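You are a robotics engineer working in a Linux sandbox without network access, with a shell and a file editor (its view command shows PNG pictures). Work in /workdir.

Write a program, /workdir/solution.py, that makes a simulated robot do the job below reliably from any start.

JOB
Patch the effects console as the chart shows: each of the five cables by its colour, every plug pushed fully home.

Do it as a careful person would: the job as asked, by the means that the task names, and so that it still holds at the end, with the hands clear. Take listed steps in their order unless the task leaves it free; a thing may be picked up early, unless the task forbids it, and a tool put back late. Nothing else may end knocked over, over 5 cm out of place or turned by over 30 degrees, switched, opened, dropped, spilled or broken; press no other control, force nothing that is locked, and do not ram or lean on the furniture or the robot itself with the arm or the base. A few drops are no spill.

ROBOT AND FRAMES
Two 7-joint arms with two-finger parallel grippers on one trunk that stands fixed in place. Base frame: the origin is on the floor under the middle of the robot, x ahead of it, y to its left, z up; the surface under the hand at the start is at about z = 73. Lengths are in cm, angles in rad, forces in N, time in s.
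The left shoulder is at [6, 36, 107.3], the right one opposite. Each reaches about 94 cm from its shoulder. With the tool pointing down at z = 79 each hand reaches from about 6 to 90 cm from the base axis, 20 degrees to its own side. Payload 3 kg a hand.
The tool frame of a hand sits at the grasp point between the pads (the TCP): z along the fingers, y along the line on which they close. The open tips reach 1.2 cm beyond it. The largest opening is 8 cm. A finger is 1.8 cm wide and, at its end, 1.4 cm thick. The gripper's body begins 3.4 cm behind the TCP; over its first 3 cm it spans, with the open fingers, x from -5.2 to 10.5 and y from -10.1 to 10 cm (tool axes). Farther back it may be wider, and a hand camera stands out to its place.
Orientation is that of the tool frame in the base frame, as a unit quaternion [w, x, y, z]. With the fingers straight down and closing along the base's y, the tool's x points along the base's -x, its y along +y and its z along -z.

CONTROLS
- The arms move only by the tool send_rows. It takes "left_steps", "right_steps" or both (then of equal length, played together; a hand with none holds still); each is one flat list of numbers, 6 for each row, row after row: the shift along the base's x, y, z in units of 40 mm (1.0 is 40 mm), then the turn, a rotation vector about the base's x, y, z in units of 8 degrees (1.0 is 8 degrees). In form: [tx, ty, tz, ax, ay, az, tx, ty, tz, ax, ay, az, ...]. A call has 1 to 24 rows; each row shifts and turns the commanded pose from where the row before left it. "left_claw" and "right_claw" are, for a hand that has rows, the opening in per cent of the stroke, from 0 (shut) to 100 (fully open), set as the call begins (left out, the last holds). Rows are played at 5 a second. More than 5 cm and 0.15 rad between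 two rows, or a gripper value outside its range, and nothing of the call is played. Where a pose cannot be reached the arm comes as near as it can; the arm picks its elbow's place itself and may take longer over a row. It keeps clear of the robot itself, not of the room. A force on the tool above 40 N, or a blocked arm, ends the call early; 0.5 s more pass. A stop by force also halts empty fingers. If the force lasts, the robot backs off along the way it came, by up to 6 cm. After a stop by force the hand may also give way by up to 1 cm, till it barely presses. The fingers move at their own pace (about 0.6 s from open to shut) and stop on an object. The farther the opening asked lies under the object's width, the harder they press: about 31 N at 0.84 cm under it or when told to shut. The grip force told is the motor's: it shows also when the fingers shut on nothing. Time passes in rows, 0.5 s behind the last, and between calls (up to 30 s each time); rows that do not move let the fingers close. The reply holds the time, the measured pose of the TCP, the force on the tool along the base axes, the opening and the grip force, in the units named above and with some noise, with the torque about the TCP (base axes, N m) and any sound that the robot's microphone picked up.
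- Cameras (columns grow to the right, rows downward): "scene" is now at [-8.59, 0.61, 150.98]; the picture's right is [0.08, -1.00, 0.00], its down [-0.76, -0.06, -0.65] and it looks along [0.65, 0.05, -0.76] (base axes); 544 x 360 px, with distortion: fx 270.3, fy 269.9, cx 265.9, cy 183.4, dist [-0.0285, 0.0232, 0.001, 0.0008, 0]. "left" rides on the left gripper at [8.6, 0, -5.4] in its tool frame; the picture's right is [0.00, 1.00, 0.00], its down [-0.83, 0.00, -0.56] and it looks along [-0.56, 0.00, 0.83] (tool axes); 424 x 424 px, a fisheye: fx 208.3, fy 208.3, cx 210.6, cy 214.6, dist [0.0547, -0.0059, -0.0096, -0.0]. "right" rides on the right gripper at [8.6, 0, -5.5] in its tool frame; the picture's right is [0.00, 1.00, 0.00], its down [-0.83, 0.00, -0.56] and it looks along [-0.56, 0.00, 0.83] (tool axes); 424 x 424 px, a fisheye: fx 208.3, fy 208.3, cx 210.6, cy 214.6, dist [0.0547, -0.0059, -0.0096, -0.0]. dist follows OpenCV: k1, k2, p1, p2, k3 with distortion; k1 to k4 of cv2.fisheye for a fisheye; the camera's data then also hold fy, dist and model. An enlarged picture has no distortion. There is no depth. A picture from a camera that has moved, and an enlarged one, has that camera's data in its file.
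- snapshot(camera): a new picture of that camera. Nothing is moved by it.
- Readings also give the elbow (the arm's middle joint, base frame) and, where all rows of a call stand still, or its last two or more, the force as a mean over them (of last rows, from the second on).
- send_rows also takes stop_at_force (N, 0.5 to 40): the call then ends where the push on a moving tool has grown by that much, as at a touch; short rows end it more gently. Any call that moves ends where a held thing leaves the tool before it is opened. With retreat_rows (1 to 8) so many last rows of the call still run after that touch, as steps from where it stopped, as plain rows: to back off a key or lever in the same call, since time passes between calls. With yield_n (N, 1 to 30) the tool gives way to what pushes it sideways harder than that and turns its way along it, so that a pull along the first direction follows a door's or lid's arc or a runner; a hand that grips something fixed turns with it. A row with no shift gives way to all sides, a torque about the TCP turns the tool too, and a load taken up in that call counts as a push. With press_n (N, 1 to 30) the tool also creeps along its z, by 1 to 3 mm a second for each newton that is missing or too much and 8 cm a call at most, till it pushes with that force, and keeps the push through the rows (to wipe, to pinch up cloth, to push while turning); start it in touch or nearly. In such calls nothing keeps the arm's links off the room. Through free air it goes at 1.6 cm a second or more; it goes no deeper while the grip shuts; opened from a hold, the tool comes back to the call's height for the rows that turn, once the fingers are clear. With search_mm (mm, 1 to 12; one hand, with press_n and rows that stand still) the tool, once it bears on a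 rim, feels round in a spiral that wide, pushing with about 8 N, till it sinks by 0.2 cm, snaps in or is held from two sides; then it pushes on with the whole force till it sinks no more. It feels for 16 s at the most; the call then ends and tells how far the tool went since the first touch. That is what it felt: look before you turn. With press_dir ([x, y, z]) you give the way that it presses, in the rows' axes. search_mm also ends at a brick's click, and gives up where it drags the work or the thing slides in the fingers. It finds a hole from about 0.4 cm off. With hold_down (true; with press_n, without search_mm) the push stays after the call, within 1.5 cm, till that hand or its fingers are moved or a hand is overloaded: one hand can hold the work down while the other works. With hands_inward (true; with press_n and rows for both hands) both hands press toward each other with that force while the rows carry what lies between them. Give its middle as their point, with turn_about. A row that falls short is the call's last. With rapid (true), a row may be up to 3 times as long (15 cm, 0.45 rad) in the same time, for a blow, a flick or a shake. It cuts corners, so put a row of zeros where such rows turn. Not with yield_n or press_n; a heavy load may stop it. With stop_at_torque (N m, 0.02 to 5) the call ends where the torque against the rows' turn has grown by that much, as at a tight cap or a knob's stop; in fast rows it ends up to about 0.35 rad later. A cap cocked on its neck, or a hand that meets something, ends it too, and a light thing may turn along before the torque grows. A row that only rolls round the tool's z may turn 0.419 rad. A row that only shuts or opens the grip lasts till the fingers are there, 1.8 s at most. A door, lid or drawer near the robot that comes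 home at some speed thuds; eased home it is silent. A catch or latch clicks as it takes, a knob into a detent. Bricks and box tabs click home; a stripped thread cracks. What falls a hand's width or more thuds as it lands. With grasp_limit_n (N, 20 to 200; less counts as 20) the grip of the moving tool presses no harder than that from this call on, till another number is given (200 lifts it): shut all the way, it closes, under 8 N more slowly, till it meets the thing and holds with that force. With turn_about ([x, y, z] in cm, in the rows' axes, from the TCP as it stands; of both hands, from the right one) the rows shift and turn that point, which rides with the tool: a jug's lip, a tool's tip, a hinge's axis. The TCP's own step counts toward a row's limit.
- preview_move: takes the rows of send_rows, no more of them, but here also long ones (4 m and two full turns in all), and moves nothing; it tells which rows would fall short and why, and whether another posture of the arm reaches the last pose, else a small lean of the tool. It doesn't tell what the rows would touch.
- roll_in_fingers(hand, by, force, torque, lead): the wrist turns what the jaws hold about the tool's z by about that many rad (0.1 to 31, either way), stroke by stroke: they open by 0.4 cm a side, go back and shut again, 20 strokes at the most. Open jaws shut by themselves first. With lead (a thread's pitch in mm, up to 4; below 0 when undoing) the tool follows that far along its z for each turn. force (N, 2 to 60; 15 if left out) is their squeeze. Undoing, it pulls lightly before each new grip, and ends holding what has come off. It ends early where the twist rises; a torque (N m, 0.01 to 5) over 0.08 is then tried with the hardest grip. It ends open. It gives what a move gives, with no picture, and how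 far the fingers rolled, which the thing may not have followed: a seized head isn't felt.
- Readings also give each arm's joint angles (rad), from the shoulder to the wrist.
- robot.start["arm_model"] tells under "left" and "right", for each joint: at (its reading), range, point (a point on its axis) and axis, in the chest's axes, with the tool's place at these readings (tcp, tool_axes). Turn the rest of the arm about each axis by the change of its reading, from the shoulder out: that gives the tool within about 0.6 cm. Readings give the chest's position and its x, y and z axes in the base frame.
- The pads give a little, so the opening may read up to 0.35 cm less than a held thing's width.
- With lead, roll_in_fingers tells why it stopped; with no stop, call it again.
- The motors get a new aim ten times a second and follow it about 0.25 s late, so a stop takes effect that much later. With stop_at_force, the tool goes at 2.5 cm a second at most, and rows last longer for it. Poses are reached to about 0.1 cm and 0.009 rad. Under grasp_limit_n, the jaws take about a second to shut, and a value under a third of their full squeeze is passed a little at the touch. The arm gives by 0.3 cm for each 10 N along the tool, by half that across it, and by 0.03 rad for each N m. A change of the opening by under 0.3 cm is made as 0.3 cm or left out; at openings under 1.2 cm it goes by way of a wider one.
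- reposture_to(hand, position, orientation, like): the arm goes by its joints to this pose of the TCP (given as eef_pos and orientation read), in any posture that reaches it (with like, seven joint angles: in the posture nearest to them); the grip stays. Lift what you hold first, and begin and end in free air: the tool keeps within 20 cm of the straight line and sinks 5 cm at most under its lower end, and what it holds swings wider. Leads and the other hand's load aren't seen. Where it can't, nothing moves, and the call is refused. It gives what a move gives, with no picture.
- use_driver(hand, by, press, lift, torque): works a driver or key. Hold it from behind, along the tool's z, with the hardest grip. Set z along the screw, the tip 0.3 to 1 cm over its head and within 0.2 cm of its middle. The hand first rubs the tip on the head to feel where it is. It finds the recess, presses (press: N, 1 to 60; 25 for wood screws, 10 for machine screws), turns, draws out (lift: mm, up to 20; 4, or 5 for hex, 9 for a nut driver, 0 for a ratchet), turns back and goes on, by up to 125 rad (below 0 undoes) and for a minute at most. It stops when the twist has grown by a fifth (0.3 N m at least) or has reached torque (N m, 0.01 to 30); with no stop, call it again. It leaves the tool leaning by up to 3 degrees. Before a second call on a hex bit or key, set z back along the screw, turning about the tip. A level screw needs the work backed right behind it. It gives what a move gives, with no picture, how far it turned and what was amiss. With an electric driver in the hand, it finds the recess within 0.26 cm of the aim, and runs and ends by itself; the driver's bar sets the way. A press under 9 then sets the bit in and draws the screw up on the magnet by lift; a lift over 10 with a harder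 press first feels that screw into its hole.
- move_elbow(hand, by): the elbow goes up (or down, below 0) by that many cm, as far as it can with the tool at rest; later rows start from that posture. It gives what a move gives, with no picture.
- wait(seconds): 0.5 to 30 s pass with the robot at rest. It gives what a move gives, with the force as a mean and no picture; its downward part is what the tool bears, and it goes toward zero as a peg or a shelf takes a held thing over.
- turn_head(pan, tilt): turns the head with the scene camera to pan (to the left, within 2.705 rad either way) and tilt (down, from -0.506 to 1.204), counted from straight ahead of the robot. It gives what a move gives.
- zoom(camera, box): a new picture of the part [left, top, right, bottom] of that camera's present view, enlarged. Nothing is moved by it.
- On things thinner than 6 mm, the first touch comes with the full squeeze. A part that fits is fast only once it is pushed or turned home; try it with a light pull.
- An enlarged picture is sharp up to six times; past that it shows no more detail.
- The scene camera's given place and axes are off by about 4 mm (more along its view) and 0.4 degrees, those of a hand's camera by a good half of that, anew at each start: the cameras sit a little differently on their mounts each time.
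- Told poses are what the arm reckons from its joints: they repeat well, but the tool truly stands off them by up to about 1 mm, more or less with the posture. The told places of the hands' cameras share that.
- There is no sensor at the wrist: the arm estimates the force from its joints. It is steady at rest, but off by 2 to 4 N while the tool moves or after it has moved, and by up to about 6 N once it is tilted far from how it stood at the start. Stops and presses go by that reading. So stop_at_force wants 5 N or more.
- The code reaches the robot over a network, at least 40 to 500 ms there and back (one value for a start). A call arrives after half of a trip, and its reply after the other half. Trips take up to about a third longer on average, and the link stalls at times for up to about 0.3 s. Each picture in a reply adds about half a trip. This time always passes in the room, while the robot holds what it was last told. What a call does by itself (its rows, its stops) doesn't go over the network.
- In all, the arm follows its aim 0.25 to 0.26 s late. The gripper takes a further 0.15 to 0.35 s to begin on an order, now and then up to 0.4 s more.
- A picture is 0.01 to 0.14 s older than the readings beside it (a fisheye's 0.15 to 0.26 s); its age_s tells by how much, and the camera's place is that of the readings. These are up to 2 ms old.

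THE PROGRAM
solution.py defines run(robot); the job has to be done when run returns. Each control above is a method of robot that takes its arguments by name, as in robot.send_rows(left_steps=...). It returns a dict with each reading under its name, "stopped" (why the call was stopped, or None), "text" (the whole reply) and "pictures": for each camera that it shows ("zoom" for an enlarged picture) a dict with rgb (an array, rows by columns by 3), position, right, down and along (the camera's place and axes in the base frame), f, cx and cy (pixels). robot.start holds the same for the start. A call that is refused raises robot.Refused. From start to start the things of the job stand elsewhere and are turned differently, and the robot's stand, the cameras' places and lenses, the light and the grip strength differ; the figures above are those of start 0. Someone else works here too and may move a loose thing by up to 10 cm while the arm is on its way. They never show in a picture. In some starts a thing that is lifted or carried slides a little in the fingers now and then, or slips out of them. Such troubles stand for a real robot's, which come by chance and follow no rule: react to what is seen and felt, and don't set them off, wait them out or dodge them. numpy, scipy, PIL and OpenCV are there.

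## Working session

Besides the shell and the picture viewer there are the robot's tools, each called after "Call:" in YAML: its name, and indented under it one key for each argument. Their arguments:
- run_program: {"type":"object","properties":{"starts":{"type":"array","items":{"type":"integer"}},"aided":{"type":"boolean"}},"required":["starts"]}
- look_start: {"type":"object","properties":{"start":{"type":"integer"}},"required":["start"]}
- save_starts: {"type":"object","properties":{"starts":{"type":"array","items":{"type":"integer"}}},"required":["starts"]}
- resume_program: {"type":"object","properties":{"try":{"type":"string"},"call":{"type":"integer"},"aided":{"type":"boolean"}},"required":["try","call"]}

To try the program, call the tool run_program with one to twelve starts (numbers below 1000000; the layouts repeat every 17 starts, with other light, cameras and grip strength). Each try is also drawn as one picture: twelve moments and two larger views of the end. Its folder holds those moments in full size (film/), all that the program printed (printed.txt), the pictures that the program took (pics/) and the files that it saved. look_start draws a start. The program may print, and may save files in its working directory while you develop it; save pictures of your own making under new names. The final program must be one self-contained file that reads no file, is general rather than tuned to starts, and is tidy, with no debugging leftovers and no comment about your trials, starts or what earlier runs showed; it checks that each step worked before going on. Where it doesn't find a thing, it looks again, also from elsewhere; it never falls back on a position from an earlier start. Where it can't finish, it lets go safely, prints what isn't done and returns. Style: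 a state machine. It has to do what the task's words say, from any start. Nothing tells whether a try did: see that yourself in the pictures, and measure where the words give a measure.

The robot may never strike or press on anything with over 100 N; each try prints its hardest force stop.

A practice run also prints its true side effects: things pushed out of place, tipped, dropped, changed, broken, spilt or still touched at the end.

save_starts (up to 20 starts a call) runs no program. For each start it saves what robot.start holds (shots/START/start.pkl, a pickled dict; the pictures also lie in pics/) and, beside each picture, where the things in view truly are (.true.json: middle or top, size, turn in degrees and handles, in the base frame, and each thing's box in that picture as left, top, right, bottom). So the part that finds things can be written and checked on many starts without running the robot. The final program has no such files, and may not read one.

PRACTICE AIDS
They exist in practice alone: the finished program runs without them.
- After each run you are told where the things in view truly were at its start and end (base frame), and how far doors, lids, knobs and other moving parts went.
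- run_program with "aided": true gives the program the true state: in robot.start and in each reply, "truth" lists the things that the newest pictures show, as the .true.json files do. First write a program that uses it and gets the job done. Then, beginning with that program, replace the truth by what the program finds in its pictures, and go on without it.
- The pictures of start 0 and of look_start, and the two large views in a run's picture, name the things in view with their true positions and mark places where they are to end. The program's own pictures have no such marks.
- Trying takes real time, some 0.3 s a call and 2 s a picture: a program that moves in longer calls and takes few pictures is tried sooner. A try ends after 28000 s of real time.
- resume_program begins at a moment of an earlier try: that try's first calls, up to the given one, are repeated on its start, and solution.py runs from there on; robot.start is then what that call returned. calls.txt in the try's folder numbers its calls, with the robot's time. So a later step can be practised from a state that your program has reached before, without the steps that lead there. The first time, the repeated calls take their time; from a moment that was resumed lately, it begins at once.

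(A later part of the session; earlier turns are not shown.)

View /workdir/dev/m0.png

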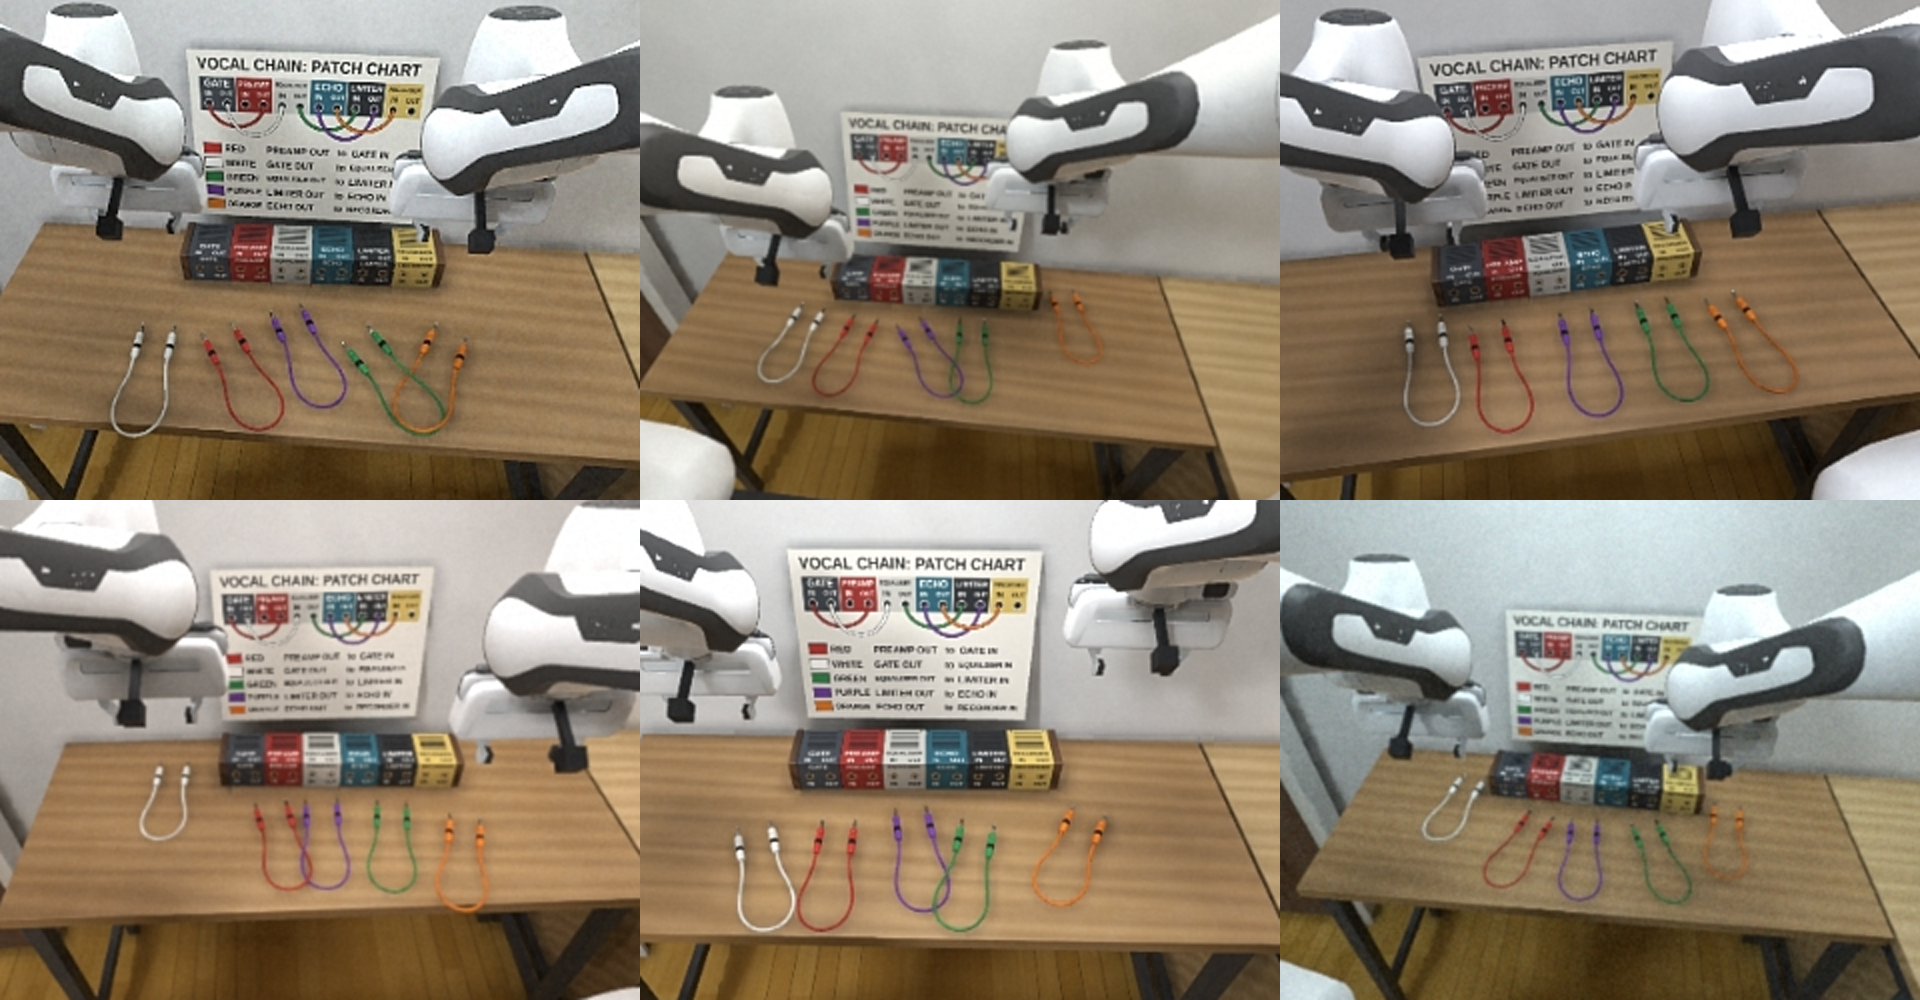

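View /workdir/dev/m1.png

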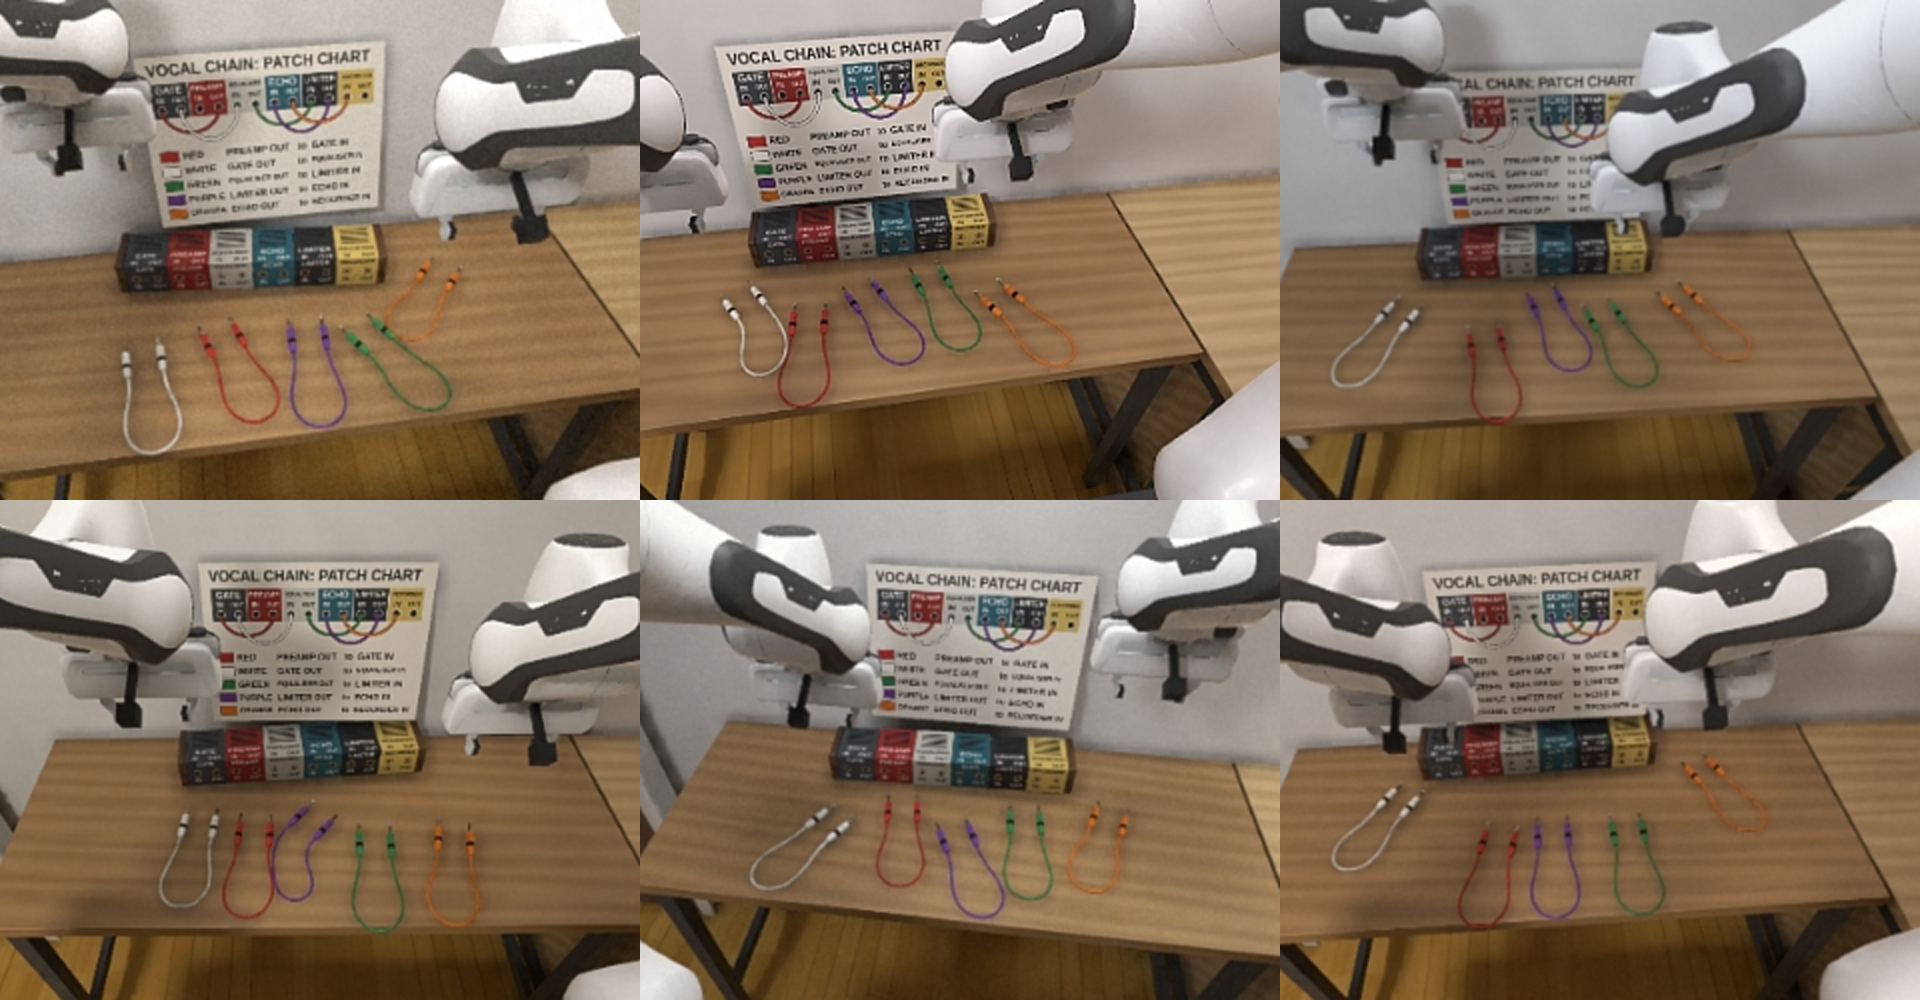

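View /workdir/dev/m2.png

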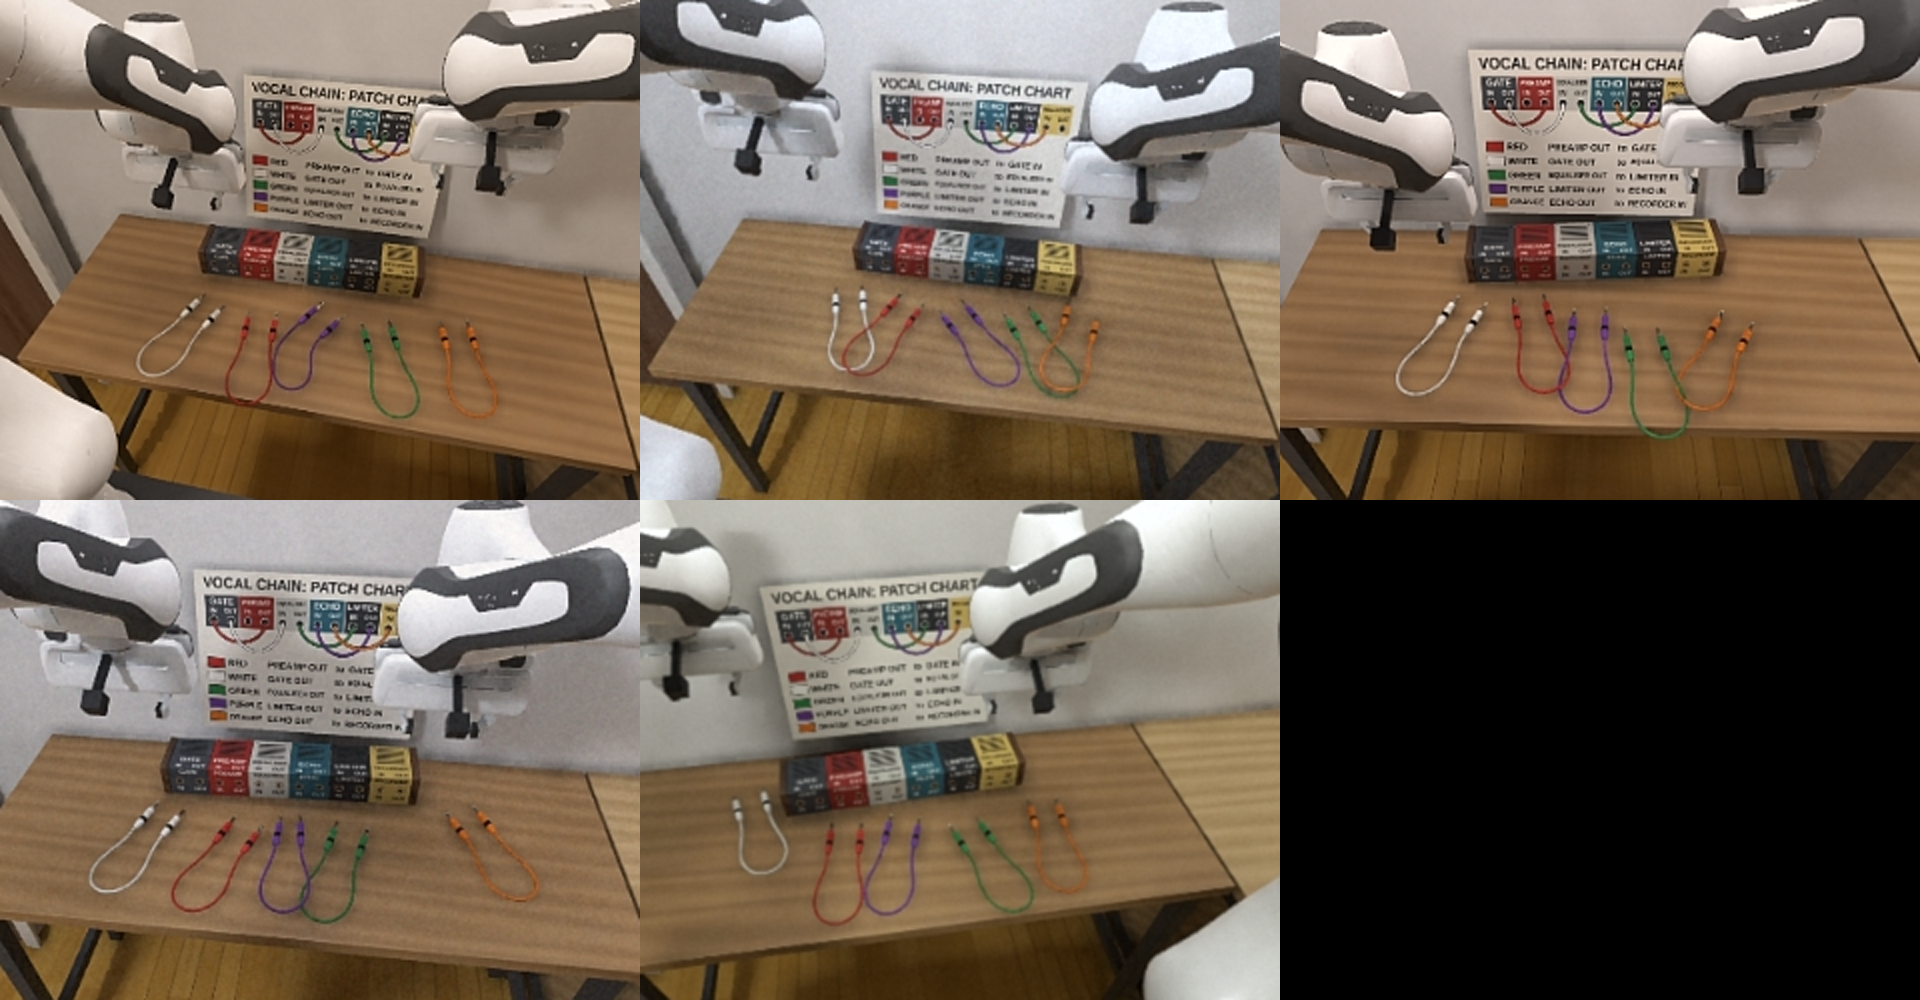

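```bash
cd /workdir; cat > dev/lib0.py <<'E'
import numpy as np, time
from scipy.spatial.transform import Rotation as Rot
from PIL import Image
def quatR(q): return Rot.from_quat([q[1],q[2],q[3],q[0]]).as_matrix()
def toolR(yaw,tilt):
    # tool down, closing along y; tilt>0: fingers point forward
    return Rot.from_euler('z',yaw).as_matrix()@Rot.from_euler('y',-tilt).as_matrix()@np.diag([-1.,1,-1])
class B:
    def __init__(s,robot):
        s.r=robot; s.st=robot.start
        s.cmd={h:(np.array(s.st[h+'_eef_pos']),quatR(s.st[h+'_orientation'])) for h in('left','right')}
    def pose(s,h): return np.array(s.st[h+'_eef_pos']),quatR(s.st[h+'_orientation'])
    def go(s,h,p,R,claw=None,step=3.,n=None,**kw):
        p0,R0=s.pose(h)
        d=np.array(p)-p0; w=Rot.from_matrix(R@R0.T).as_rotvec()
        if n is None: n=int(max(1,np.ceil(np.linalg.norm(d)/step),np.ceil(np.linalg.norm(w)/.13)))
        row=list(d/n/4)+list(w/n/np.radians(8))
        a={h+'_steps':[float(x) for x in row*n]}
        if claw is not None: a[h+'_claw']=claw
        t=time.time()
        s.st=s.r.send_rows(**a,**kw)
        print('go',h,np.round(p,2),'->',s.st[h+'_eef_pos'],s.st[h+'_contact_force'],s.st[h+'_width'],s.st['stopped'],list(s.st.get('pictures',{})),'t',s.st['time_s'],round(time.time()-t,1))
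        return s.st
E
cat dev/lib0.py > solution.py; cat >> solution.py <<'E'
def run(robot):
    b=B(robot)
    print([m for m in dir(robot) if not m.startswith('_')])
    print(robot.start.keys())
    r=b.go('right',[45,-40,102],toolR(0,0))
    print(r['text'])
    b.go('left',[45,45,102],toolR(0,0))
    r=robot.snapshot(camera='scene'); print(r['text'])
    r=robot.zoom(camera='scene',box=[200,110,350,190]); print(r['text']); print({k:(v if k!='rgb' else v.shape) for k,v in r['pictures']['zoom'].items()})
    r=robot.zoom(camera='scene',box=[200,35,350,135])
    r=robot.zoom(camera='scene',box=[165,120,365,250])
    b.go('left',[60,18,84],toolR(0,0))
    r=robot.snapshot(camera='left')
    r=robot.zoom(camera='left',box=[112,112,312,312]); print(r['text']); print({k:(v if k!='rgb' else v.shape) for k,v in r['pictures']['zoom'].items()})
    b.go('left',[62,18,80],toolR(0,0.25))
    r=robot.snapshot(camera='left')
    r=robot.zoom(camera='left',box=[112,150,312,350])
    r=robot.zoom(camera='left',box=[172,200,252,280])
    b.go('left',[55,30,82],toolR(0,0))
    r=robot.snapshot(camera='left')
    r=robot.zoom(camera='left',box=[112,62,312,262])
    r=robot.turn_head(pan=0.9,tilt=0.9)
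    r=robot.snapshot(camera='scene')
    b.go('right',[55,0,84],toolR(np.pi/2,0))
    r=robot.snapshot(camera='right')
    r=robot.snapshot(camera='left')
E
```

```text
(no output)
```

Call:
run_program:
  starts: [0]
  aided: true

```text
start 0: the program ran to its end; ended at 25 s after 21 calls; force stops 0; side effects: none; picture: runs/002_start0/film.png
truly, at the start (base frame, cm): red patch cable middle [42.0, 11.3, 73.3]; red patch plug middle [51.1, 20.2, 73.7], turned -59.0 degrees; red patch plug middle [54.2, 15.0, 73.7], turned -59.0 degrees; white patch cable middle [39.7, 29.8, 73.3]; white patch plug middle [51.9, 33.4, 73.7], turned -87.0 degrees; white patch plug middle [52.2, 27.4, 73.7], turned -87.0 degrees; green patch cable middle [43.2, -15.1, 73.5]; green patch plug middle [51.1, -6.0, 73.7], turned -56.0 degrees; green patch plug middle [55.7, -10.3, 73.7], turned -59.0 degrees; purple patch cable middle [47.3, 0.8, 73.3]; purple patch plug middle [57.4, 8.5, 73.7], turned -66.0 degrees; purple patch plug middle [59.8, 3.0, 73.7], turned -66.0 degrees; orange patch cable middle [43.8, -18.0, 73.5]; orange patch plug middle [56.7, -19.8, 73.7], turned -113.0 degrees; orange patch plug middle [53.9, -25.3, 73.7], turned -109.0 degrees; effects console middle [74.1, 3.0, 76.7], turned -88.0 degrees
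truly, at the end (base frame, cm): red patch cable middle [42.0, 11.3, 73.3]; red patch plug middle [51.1, 20.2, 73.7], turned -59.0 degrees; red patch plug middle [54.2, 15.0, 73.7], turned -59.0 degrees; white patch cable middle [39.7, 29.8, 73.3]; white patch plug middle [51.9, 33.4, 73.7], turned -87.0 degrees; white patch plug middle [52.2, 27.4, 73.7], turned -87.0 degrees; green patch cable middle [43.2, -15.1, 73.5]; green patch plug middle [51.1, -6.0, 73.7], turned -56.0 degrees; green patch plug middle [55.7, -10.3, 73.7], turned -59.0 degrees; purple patch cable middle [47.3, 0.8, 73.3]; purple patch plug middle [57.4, 8.5, 73.7], turned -66.0 degrees; purple patch plug middle [59.8, 3.0, 73.7], turned -66.0 degrees; orange patch cable middle [43.8, -18.0, 73.5]; orange patch plug middle [56.7, -19.8, 73.7], turned -113.0 degrees; orange patch plug middle [53.9, -25.3, 73.7], turned -109.0 degrees; effects console middle [74.1, 3.0, 76.7], turned -88.0 degrees
['Refused', 'start']
dict_keys(['stopped', 'text', 'time_s', 'left_eef_pos', 'left_orientation', 'left_contact_force', 'left_ft_torque', 'left_width', 'left_finger_force', 'left_joint angles', 'left_elbow', 'right_eef_pos', 'right_orientation', 'right_contact_force', 'right_ft_torque', 'right_width', 'right_finger_force', 'right_joint angles', 'right_elbow', 'chest position', 'chest axes', 'head pan, tilt', 'truth', 'pictures', 'arm_model'])
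go right [ 45 -40 102] -> [44.93, -40.03, 102.03] [-0.6, 0.9, -0.3] 7.99 None [] t 2.3 1.4
time_s: 2.3
left_eef_pos: [51.47, 27.03, 101.29]
left_orientation: [0.0, -0.001, 1.0, 0.0]
left_contact_force: [-0.2, 0.0, -0.6]
left_ft_torque: [0.0, -0.02, 0.05]
left_width: 7.99
left_finger_force: 0.0
left_joint angles: [0.106, -0.178, 0.087, 2.431, 0.021, 0.887, 0.18]
left_elbow: [8.4, 34.98, 139.91]
right_eef_pos: [44.93, -40.03, 102.03]
right_orientation: [0.0, -0.001, 1.0, 0.001]
right_contact_force: [-0.6, 0.9, -0.3]
right_ft_torque: [0.06, 0.15, -0.14]
right_width: 7.99
right_finger_force: 0.1
right_joint angles: [0.068, -0.419, -0.171, 2.639, -0.084, 0.918, -0.04]
right_elbow: [0.68, -37.8, 139.5]
right joints allow a turn about the tool's z of: [2.269, -4.363]
chest position: [0.0, 0.02, 107.29]
chest axes: [[1.0, 0.0, 0.0], [0.0, 1.0, -0.0001], [0.0, 0.0001, 1.0]]
head pan, tilt: [0.08, 0.864]
go left [ 45  45 102] -> [45.08, 44.99, 102.01] [-0.4, -1.5, -1.1] 7.99 None [] t 4.6 1.5
taken
3.61 times; it has an f, cx and cy of its own
{'position': array([ -8.59,   0.62, 150.98]), 'right': array([ 0.0793, -0.9968,  0.    ]), 'down': array([-0.7581, -0.0603, -0.6493]), 'along': array([ 0.6473,  0.0515, -0.7605]), 'f': 976.1, 'cx': 238.9, 'cy': 300.5, 'age_s': 0.04, 'rgb': (358, 544, 3)}
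go left [60 18 84] -> [59.98, 17.95, 83.94] [-2.5, 0.5, 0.3] 7.99 None [] t 10.2 2.1
1.83 times; it has an f, cx and cy of its own
{'position': array([51.36, 18.04, 89.42]), 'right': array([-0.0012,  1.    , -0.0019]), 'down': array([0.8265, 0.002 , 0.5629]), 'along': array([ 0.5628, -0.0009, -0.8265]), 'f': 381.3, 'cx': 208.3, 'cy': 218.2, 'age_s': 0.174, 'rgb': (424, 424, 3)}
go left [62 18 80] -> [61.93, 18.04, 80.04] [-0.6, -1.0, 0.5] 7.99 None [] t 12.6 0.9
go left [55 30 82] -> [54.91, 30.0, 81.98] [-0.8, -0.6, -0.6] 7.99 None [] t 16.2 1.3
go right [55  0 84] -> [54.86, 0.02, 84.07] [-1.2, -0.4, -0.5] 7.99 None [] t 23.9 2.7
```

```bash
cd /workdir; ls -R runs/002_start0 | head -80; cat runs/002_start0/calls.txt
```

```text
runs/002_start0:
calls.txt
film
film.png
pics
printed.txt
solution.py

runs/002_start0/film:
00_0s.png
01_5s.png
02_5s.png
03_10s.png
04_10s.png
05_16s.png
06_16s.png
07_20s.png
08_20s.png
09_25s.png
10_25s.png
11_25s.png

runs/002_start0/pics:
000_left.json
000_left.png
000_right.json
000_right.png
000_scene.json
000_scene.png
003_scene.json
003_scene.png
004_zoom.json
004_zoom.png
005_zoom.json
005_zoom.png
006_zoom.json
006_zoom.png
009_left.json
009_left.png
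010_zoom.json
010_zoom.png
012_left.json
012_left.png
013_zoom.json
013_zoom.png
014_zoom.json
014_zoom.png
017_left.json
017_left.png
018_zoom.json
018_zoom.png
020_scene.json
020_scene.png
022_right.json
022_right.png
023_left.json
023_left.png
1 2.3 s send_rows
2 4.6 s send_rows
3 5.0 s snapshot
4 5.6 s zoom
5 6.1 s zoom
6 6.7 s zoom
7 10.2 s send_rows
8 10.6 s snapshot
9 11.1 s zoom
10 12.6 s send_rows
11 13.0 s snapshot
12 13.6 s zoom
13 14.1 s zoom
14 16.2 s send_rows
15 16.6 s snapshot
16 17.2 s zoom
17 19.3 s turn_head
18 19.7 s snapshot
19 23.9 s send_rows
20 24.3 s snapshot
21 24.9 s snapshot
```

```bash
cd /workdir; cat > dev/mont.py <<'E'
import sys, numpy as np, cv2
# usage: mont.py out cols scale files...
out,cols,sc=sys.argv[1],int(sys.argv[2]),float(sys.argv[3])
ims=[]
for f in sys.argv[4:]:
    i=cv2.imread(f); i=cv2.resize(i,None,fx=sc,fy=sc,interpolation=cv2.INTER_CUBIC if sc>1 else cv2.INTER_AREA)
    cv2.putText(i,f.split('/')[-1][:-4],(3,14),0,0.5,(0,255,255),1); ims.append(i)
H=max(i.shape[0] for i in ims); W=max(i.shape[1] for i in ims)
rows=-(-len(ims)//cols)
o=np.zeros((rows*H,cols*W,3),np.uint8)
for k,i in enumerate(ims): o[k//cols*H:k//cols*H+i.shape[0],k%cols*W:k%cols*W+i.shape[1]]=i
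cv2.imwrite(out,o)
E
P=runs/002_start0/pics; python3 dev/mont.py dev/a.png 2 1.5 $P/003_scene.png $P/004_zoom.png $P/005_zoom.png $P/006_zoom.png; python3 dev/mont.py dev/b.png 4 1.1 $P/009_left.png $P/010_zoom.png $P/012_left.png $P/013_zoom.png $P/014_zoom.png $P/017_left.png $P/018_zoom.png $P/022_right.png
```

```text
(no output)
```

View /workdir/dev/a.png

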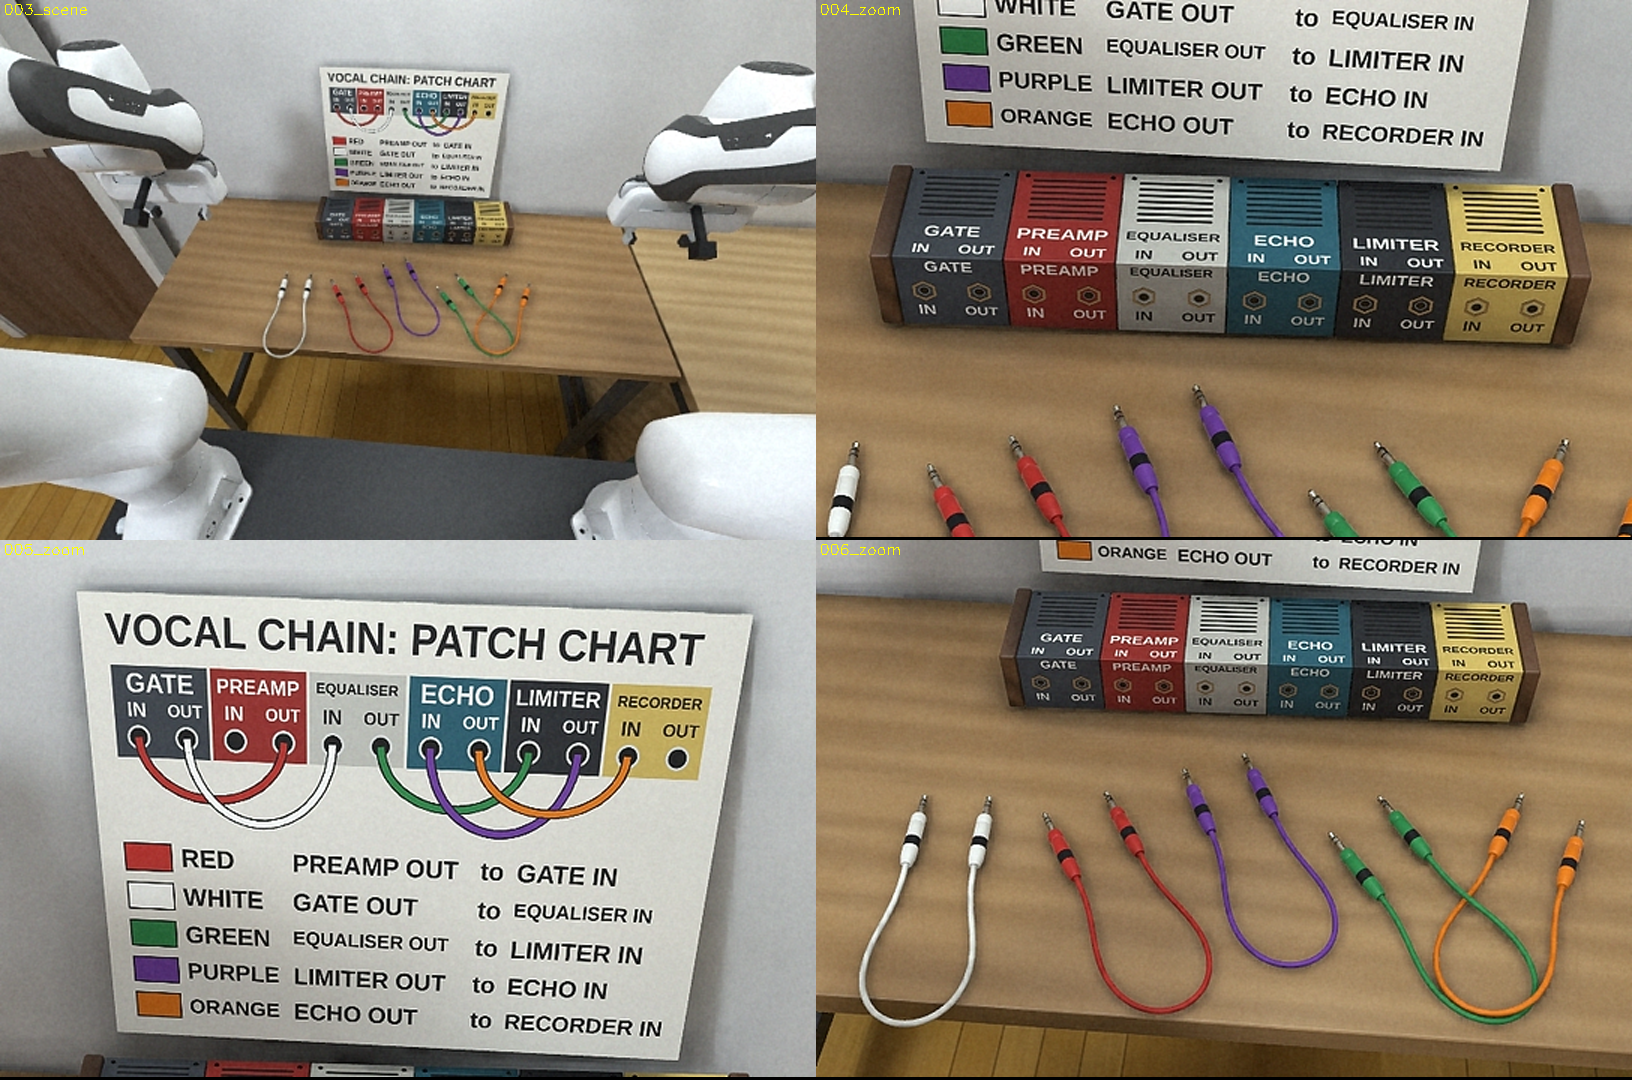

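View /workdir/dev/b.png

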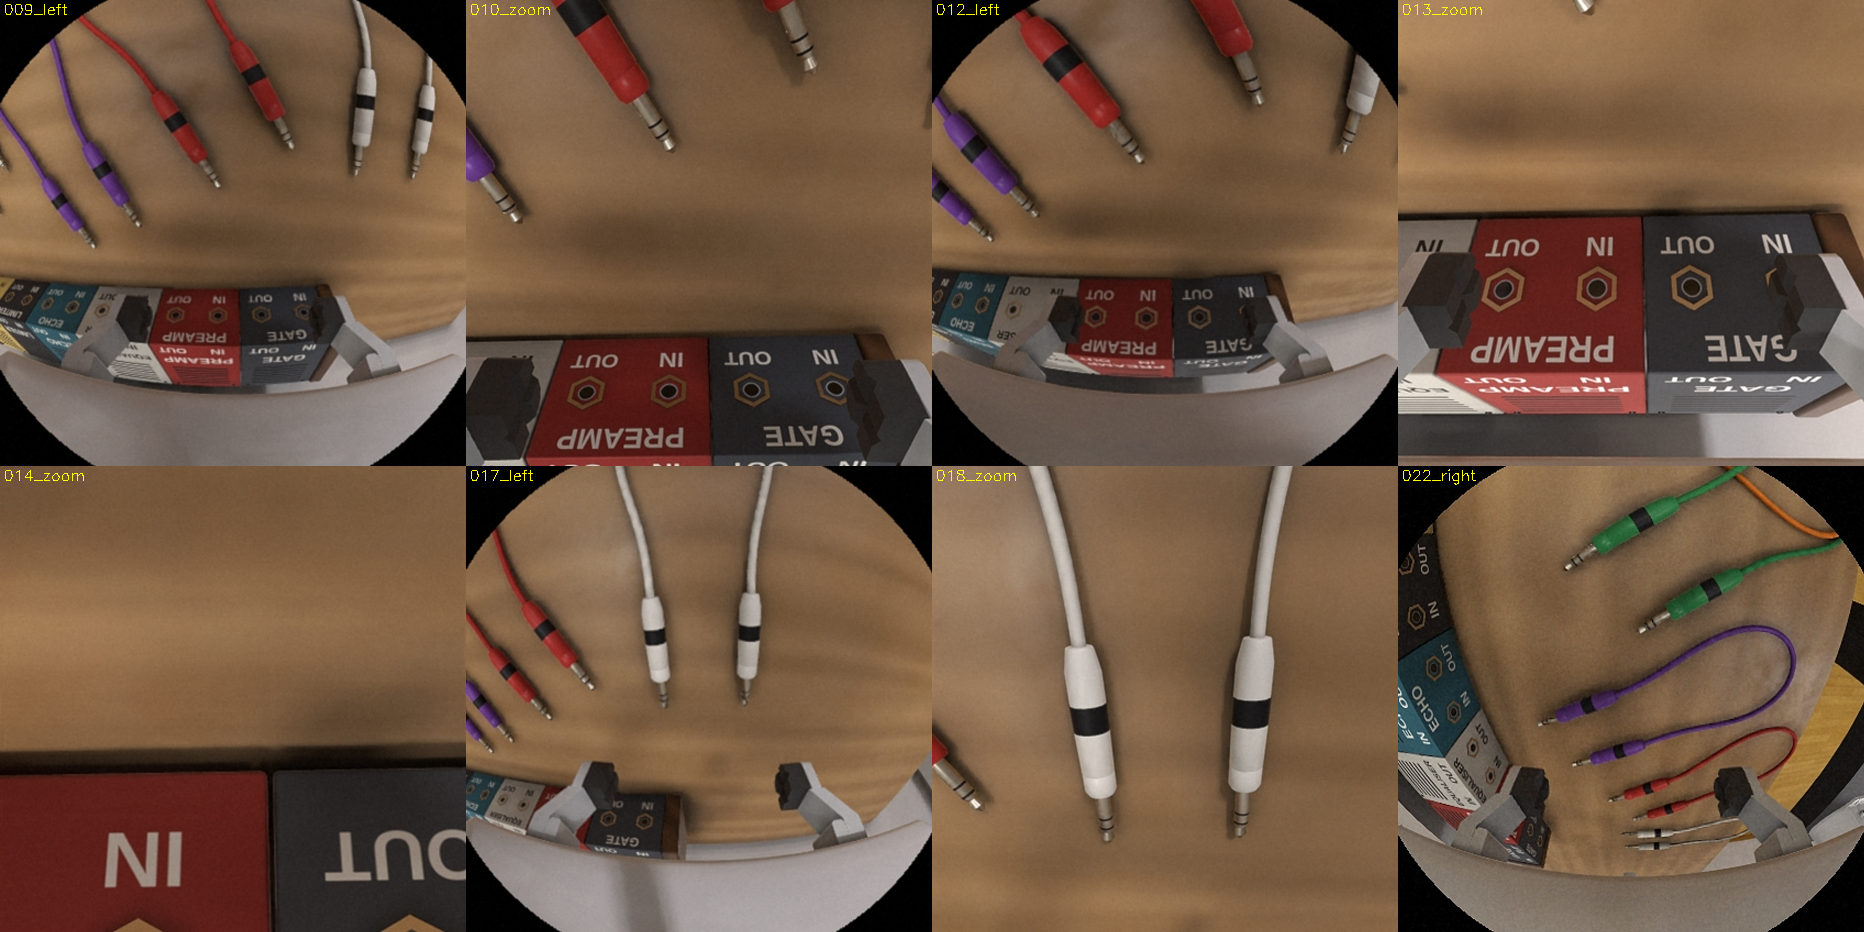

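View /workdir/runs/002_start0/film.png

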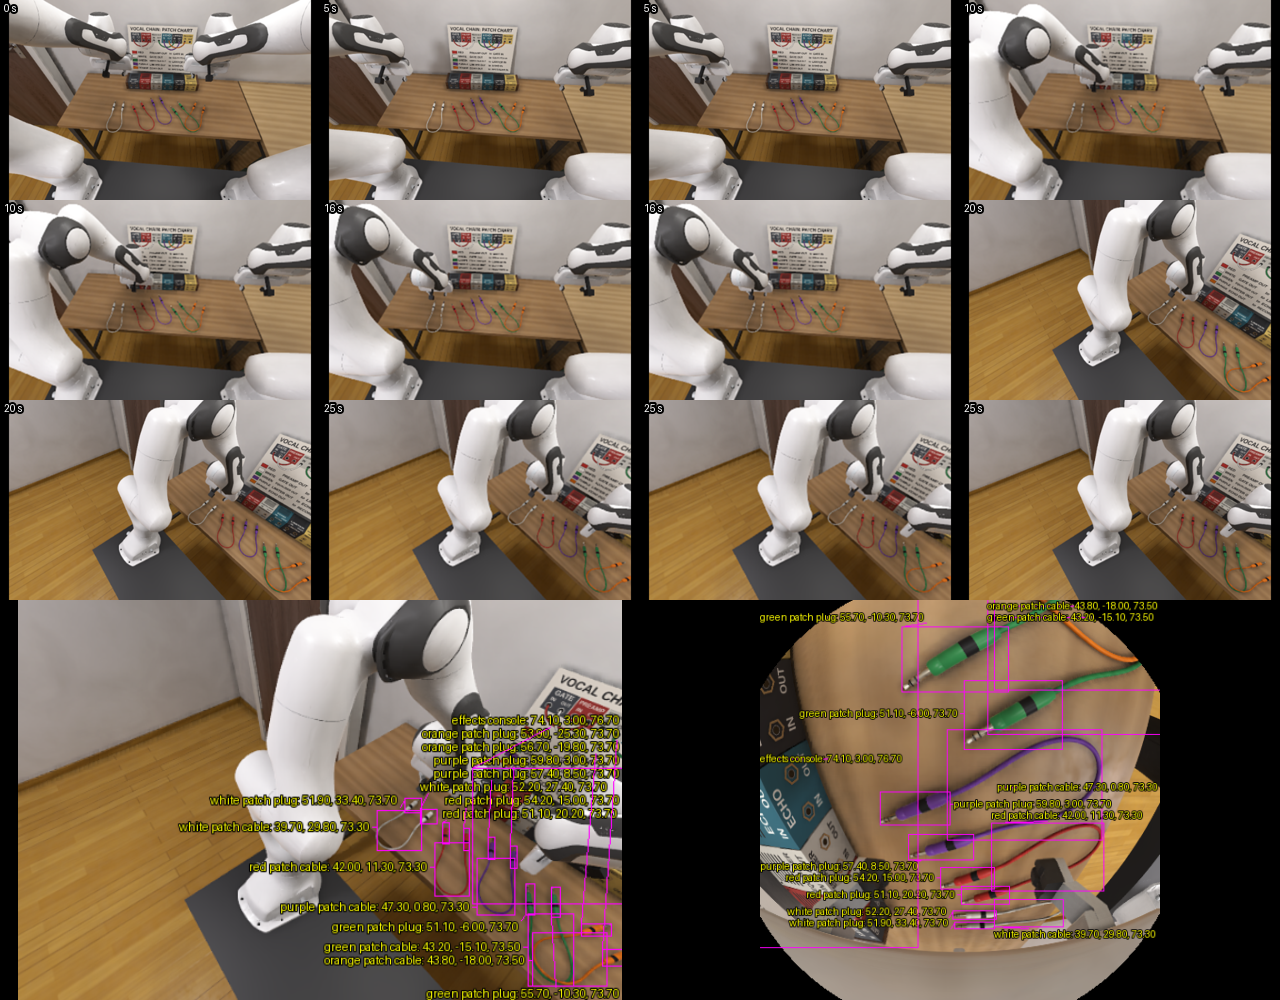

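```bash
cd /workdir; cat > dev/geo.py <<'E'
import json, numpy as np, cv2
def load(path):
    j=json.load(open(path[:-4]+'.json'))
    p={k:(np.array(v,float) if isinstance(v,list) else v) for k,v in j.items()}
    p['rgb']=cv2.imread(path)[...,::-1].copy()
    return p
def project(p,X):
    X=np.asarray(X,float)-p['position']
    x,y,z=X@p['right'],X@p['down'],X@p['along']
    m=p.get('model')
    if m=='fisheye':
        r=np.hypot(x,y)+1e-12; th=np.arctan2(r,z); k=p['dist']; t2=th*th
        s=th*(1+t2*(k[0]+t2*(k[1]+t2*(k[2]+t2*k[3]))))/r
        a,b=x*s,y*s
    else:
        a,b=x/z,y/z
        if m=='radial':
            k1,k2,p1,p2,k3=p['dist']; r2=a*a+b*b; s=1+r2*(k1+r2*(k2+r2*k3))
            a,b=a*s+2*p1*a*b+p2*(r2+2*a*a),b*s+p1*(r2+2*b*b)+2*p2*a*b
    return np.stack([p['cx']+p['f']*a,p['cy']+p.get('fy',p['f'])*b],-1)
def rect(p,o,u,v,ur,vr,res):
    U,V=np.meshgrid(np.arange(ur[0],ur[1],res),np.arange(vr[0],vr[1],res))
    X=np.asarray(o,float)+U[...,None]*np.asarray(u,float)+V[...,None]*np.asarray(v,float)
    q=project(p,X).astype(np.float32)
    return cv2.remap(p['rgb'],q[...,0],q[...,1],cv2.INTER_CUBIC)
def grid(im,ur,vr,res,step=1):
    im=im.copy()
    for u in np.arange(np.ceil(ur[0]),ur[1],step):
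        x=int(round((u-ur[0])/res)); cv2.line(im,(x,0),(x,10),(255,255,0),1); cv2.putText(im,'%g'%u,(x+2,20),0,.35,(255,255,0),1)
        im[::6,min(x,im.shape[1]-1)]=(0,255,255)
    for v in np.arange(np.ceil(vr[0]),vr[1],step):
        y=int(round((v-vr[0])/res)); cv2.putText(im,'%g'%v,(2,y-2),0,.35,(255,255,0),1)
        im[min(y,im.shape[0]-1),::6]=(0,255,255)
    return im
E
cat > dev/t1.py <<'E'
import sys; sys.path.insert(0,'dev')
from geo import *
P='runs/002_start0/pics/'
yaw=np.radians(2); n=np.array([np.cos(yaw),np.sin(yaw),0]); u=np.array([np.sin(yaw),-np.cos(yaw),0])
o=np.array([74.1,3.0,73])-5.0*n
a=rect(load(P+'004_zoom.png'),o,u,[0,0,-1],(-27,27),(-9,1),1/30); a=grid(a,(-27,27),(-9,1),1/30,2)
b=rect(load(P+'013_zoom.png'),o,u,[0,0,-1],(-27,0),(-9,1),1/60); b=grid(b,(-27,0),(-9,1),1/60)
yaw=np.radians(3); n=np.array([np.cos(yaw),np.sin(yaw),0]); u=np.array([np.sin(yaw),-np.cos(yaw),0])
c=rect(load(P+'018_zoom.png'),[51.9,33.4,73.7],n,u,(-7,6.5),(-1.5,1.5),1/120); c=grid(c,(-7,6.5),(-1.5,1.5),1/120)
cv2.imwrite('dev/a.png',np.vstack([a,b,c])[...,::-1])
E
python3 dev/t1.py; cat runs/002_start0/pics/013_zoom.json;  cat runs/002_start0/pics/012_left.json
```

```text
{"position": [52.29, 18.19, 83.25], "right": [0.0077, 1.0, -0.0017], "down": [0.6625, -0.0037, 0.749], "along": [0.749, -0.0069, -0.6625], "f": 357.1, "cx": 208.2, "cy": 129.1, "age_s": 0.184}{"position": [52.29, 18.19, 83.25], "right": [0.0077, 1.0, -0.0018], "down": [0.6625, -0.0037, 0.749], "along": [0.749, -0.007, -0.6625], "f": 208.3, "cx": 210.6, "cy": 214.6, "fy": 208.3, "dist": [0.0547, -0.0059, -0.0096, -0.0], "model": "fisheye", "age_s": 0.173}
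```

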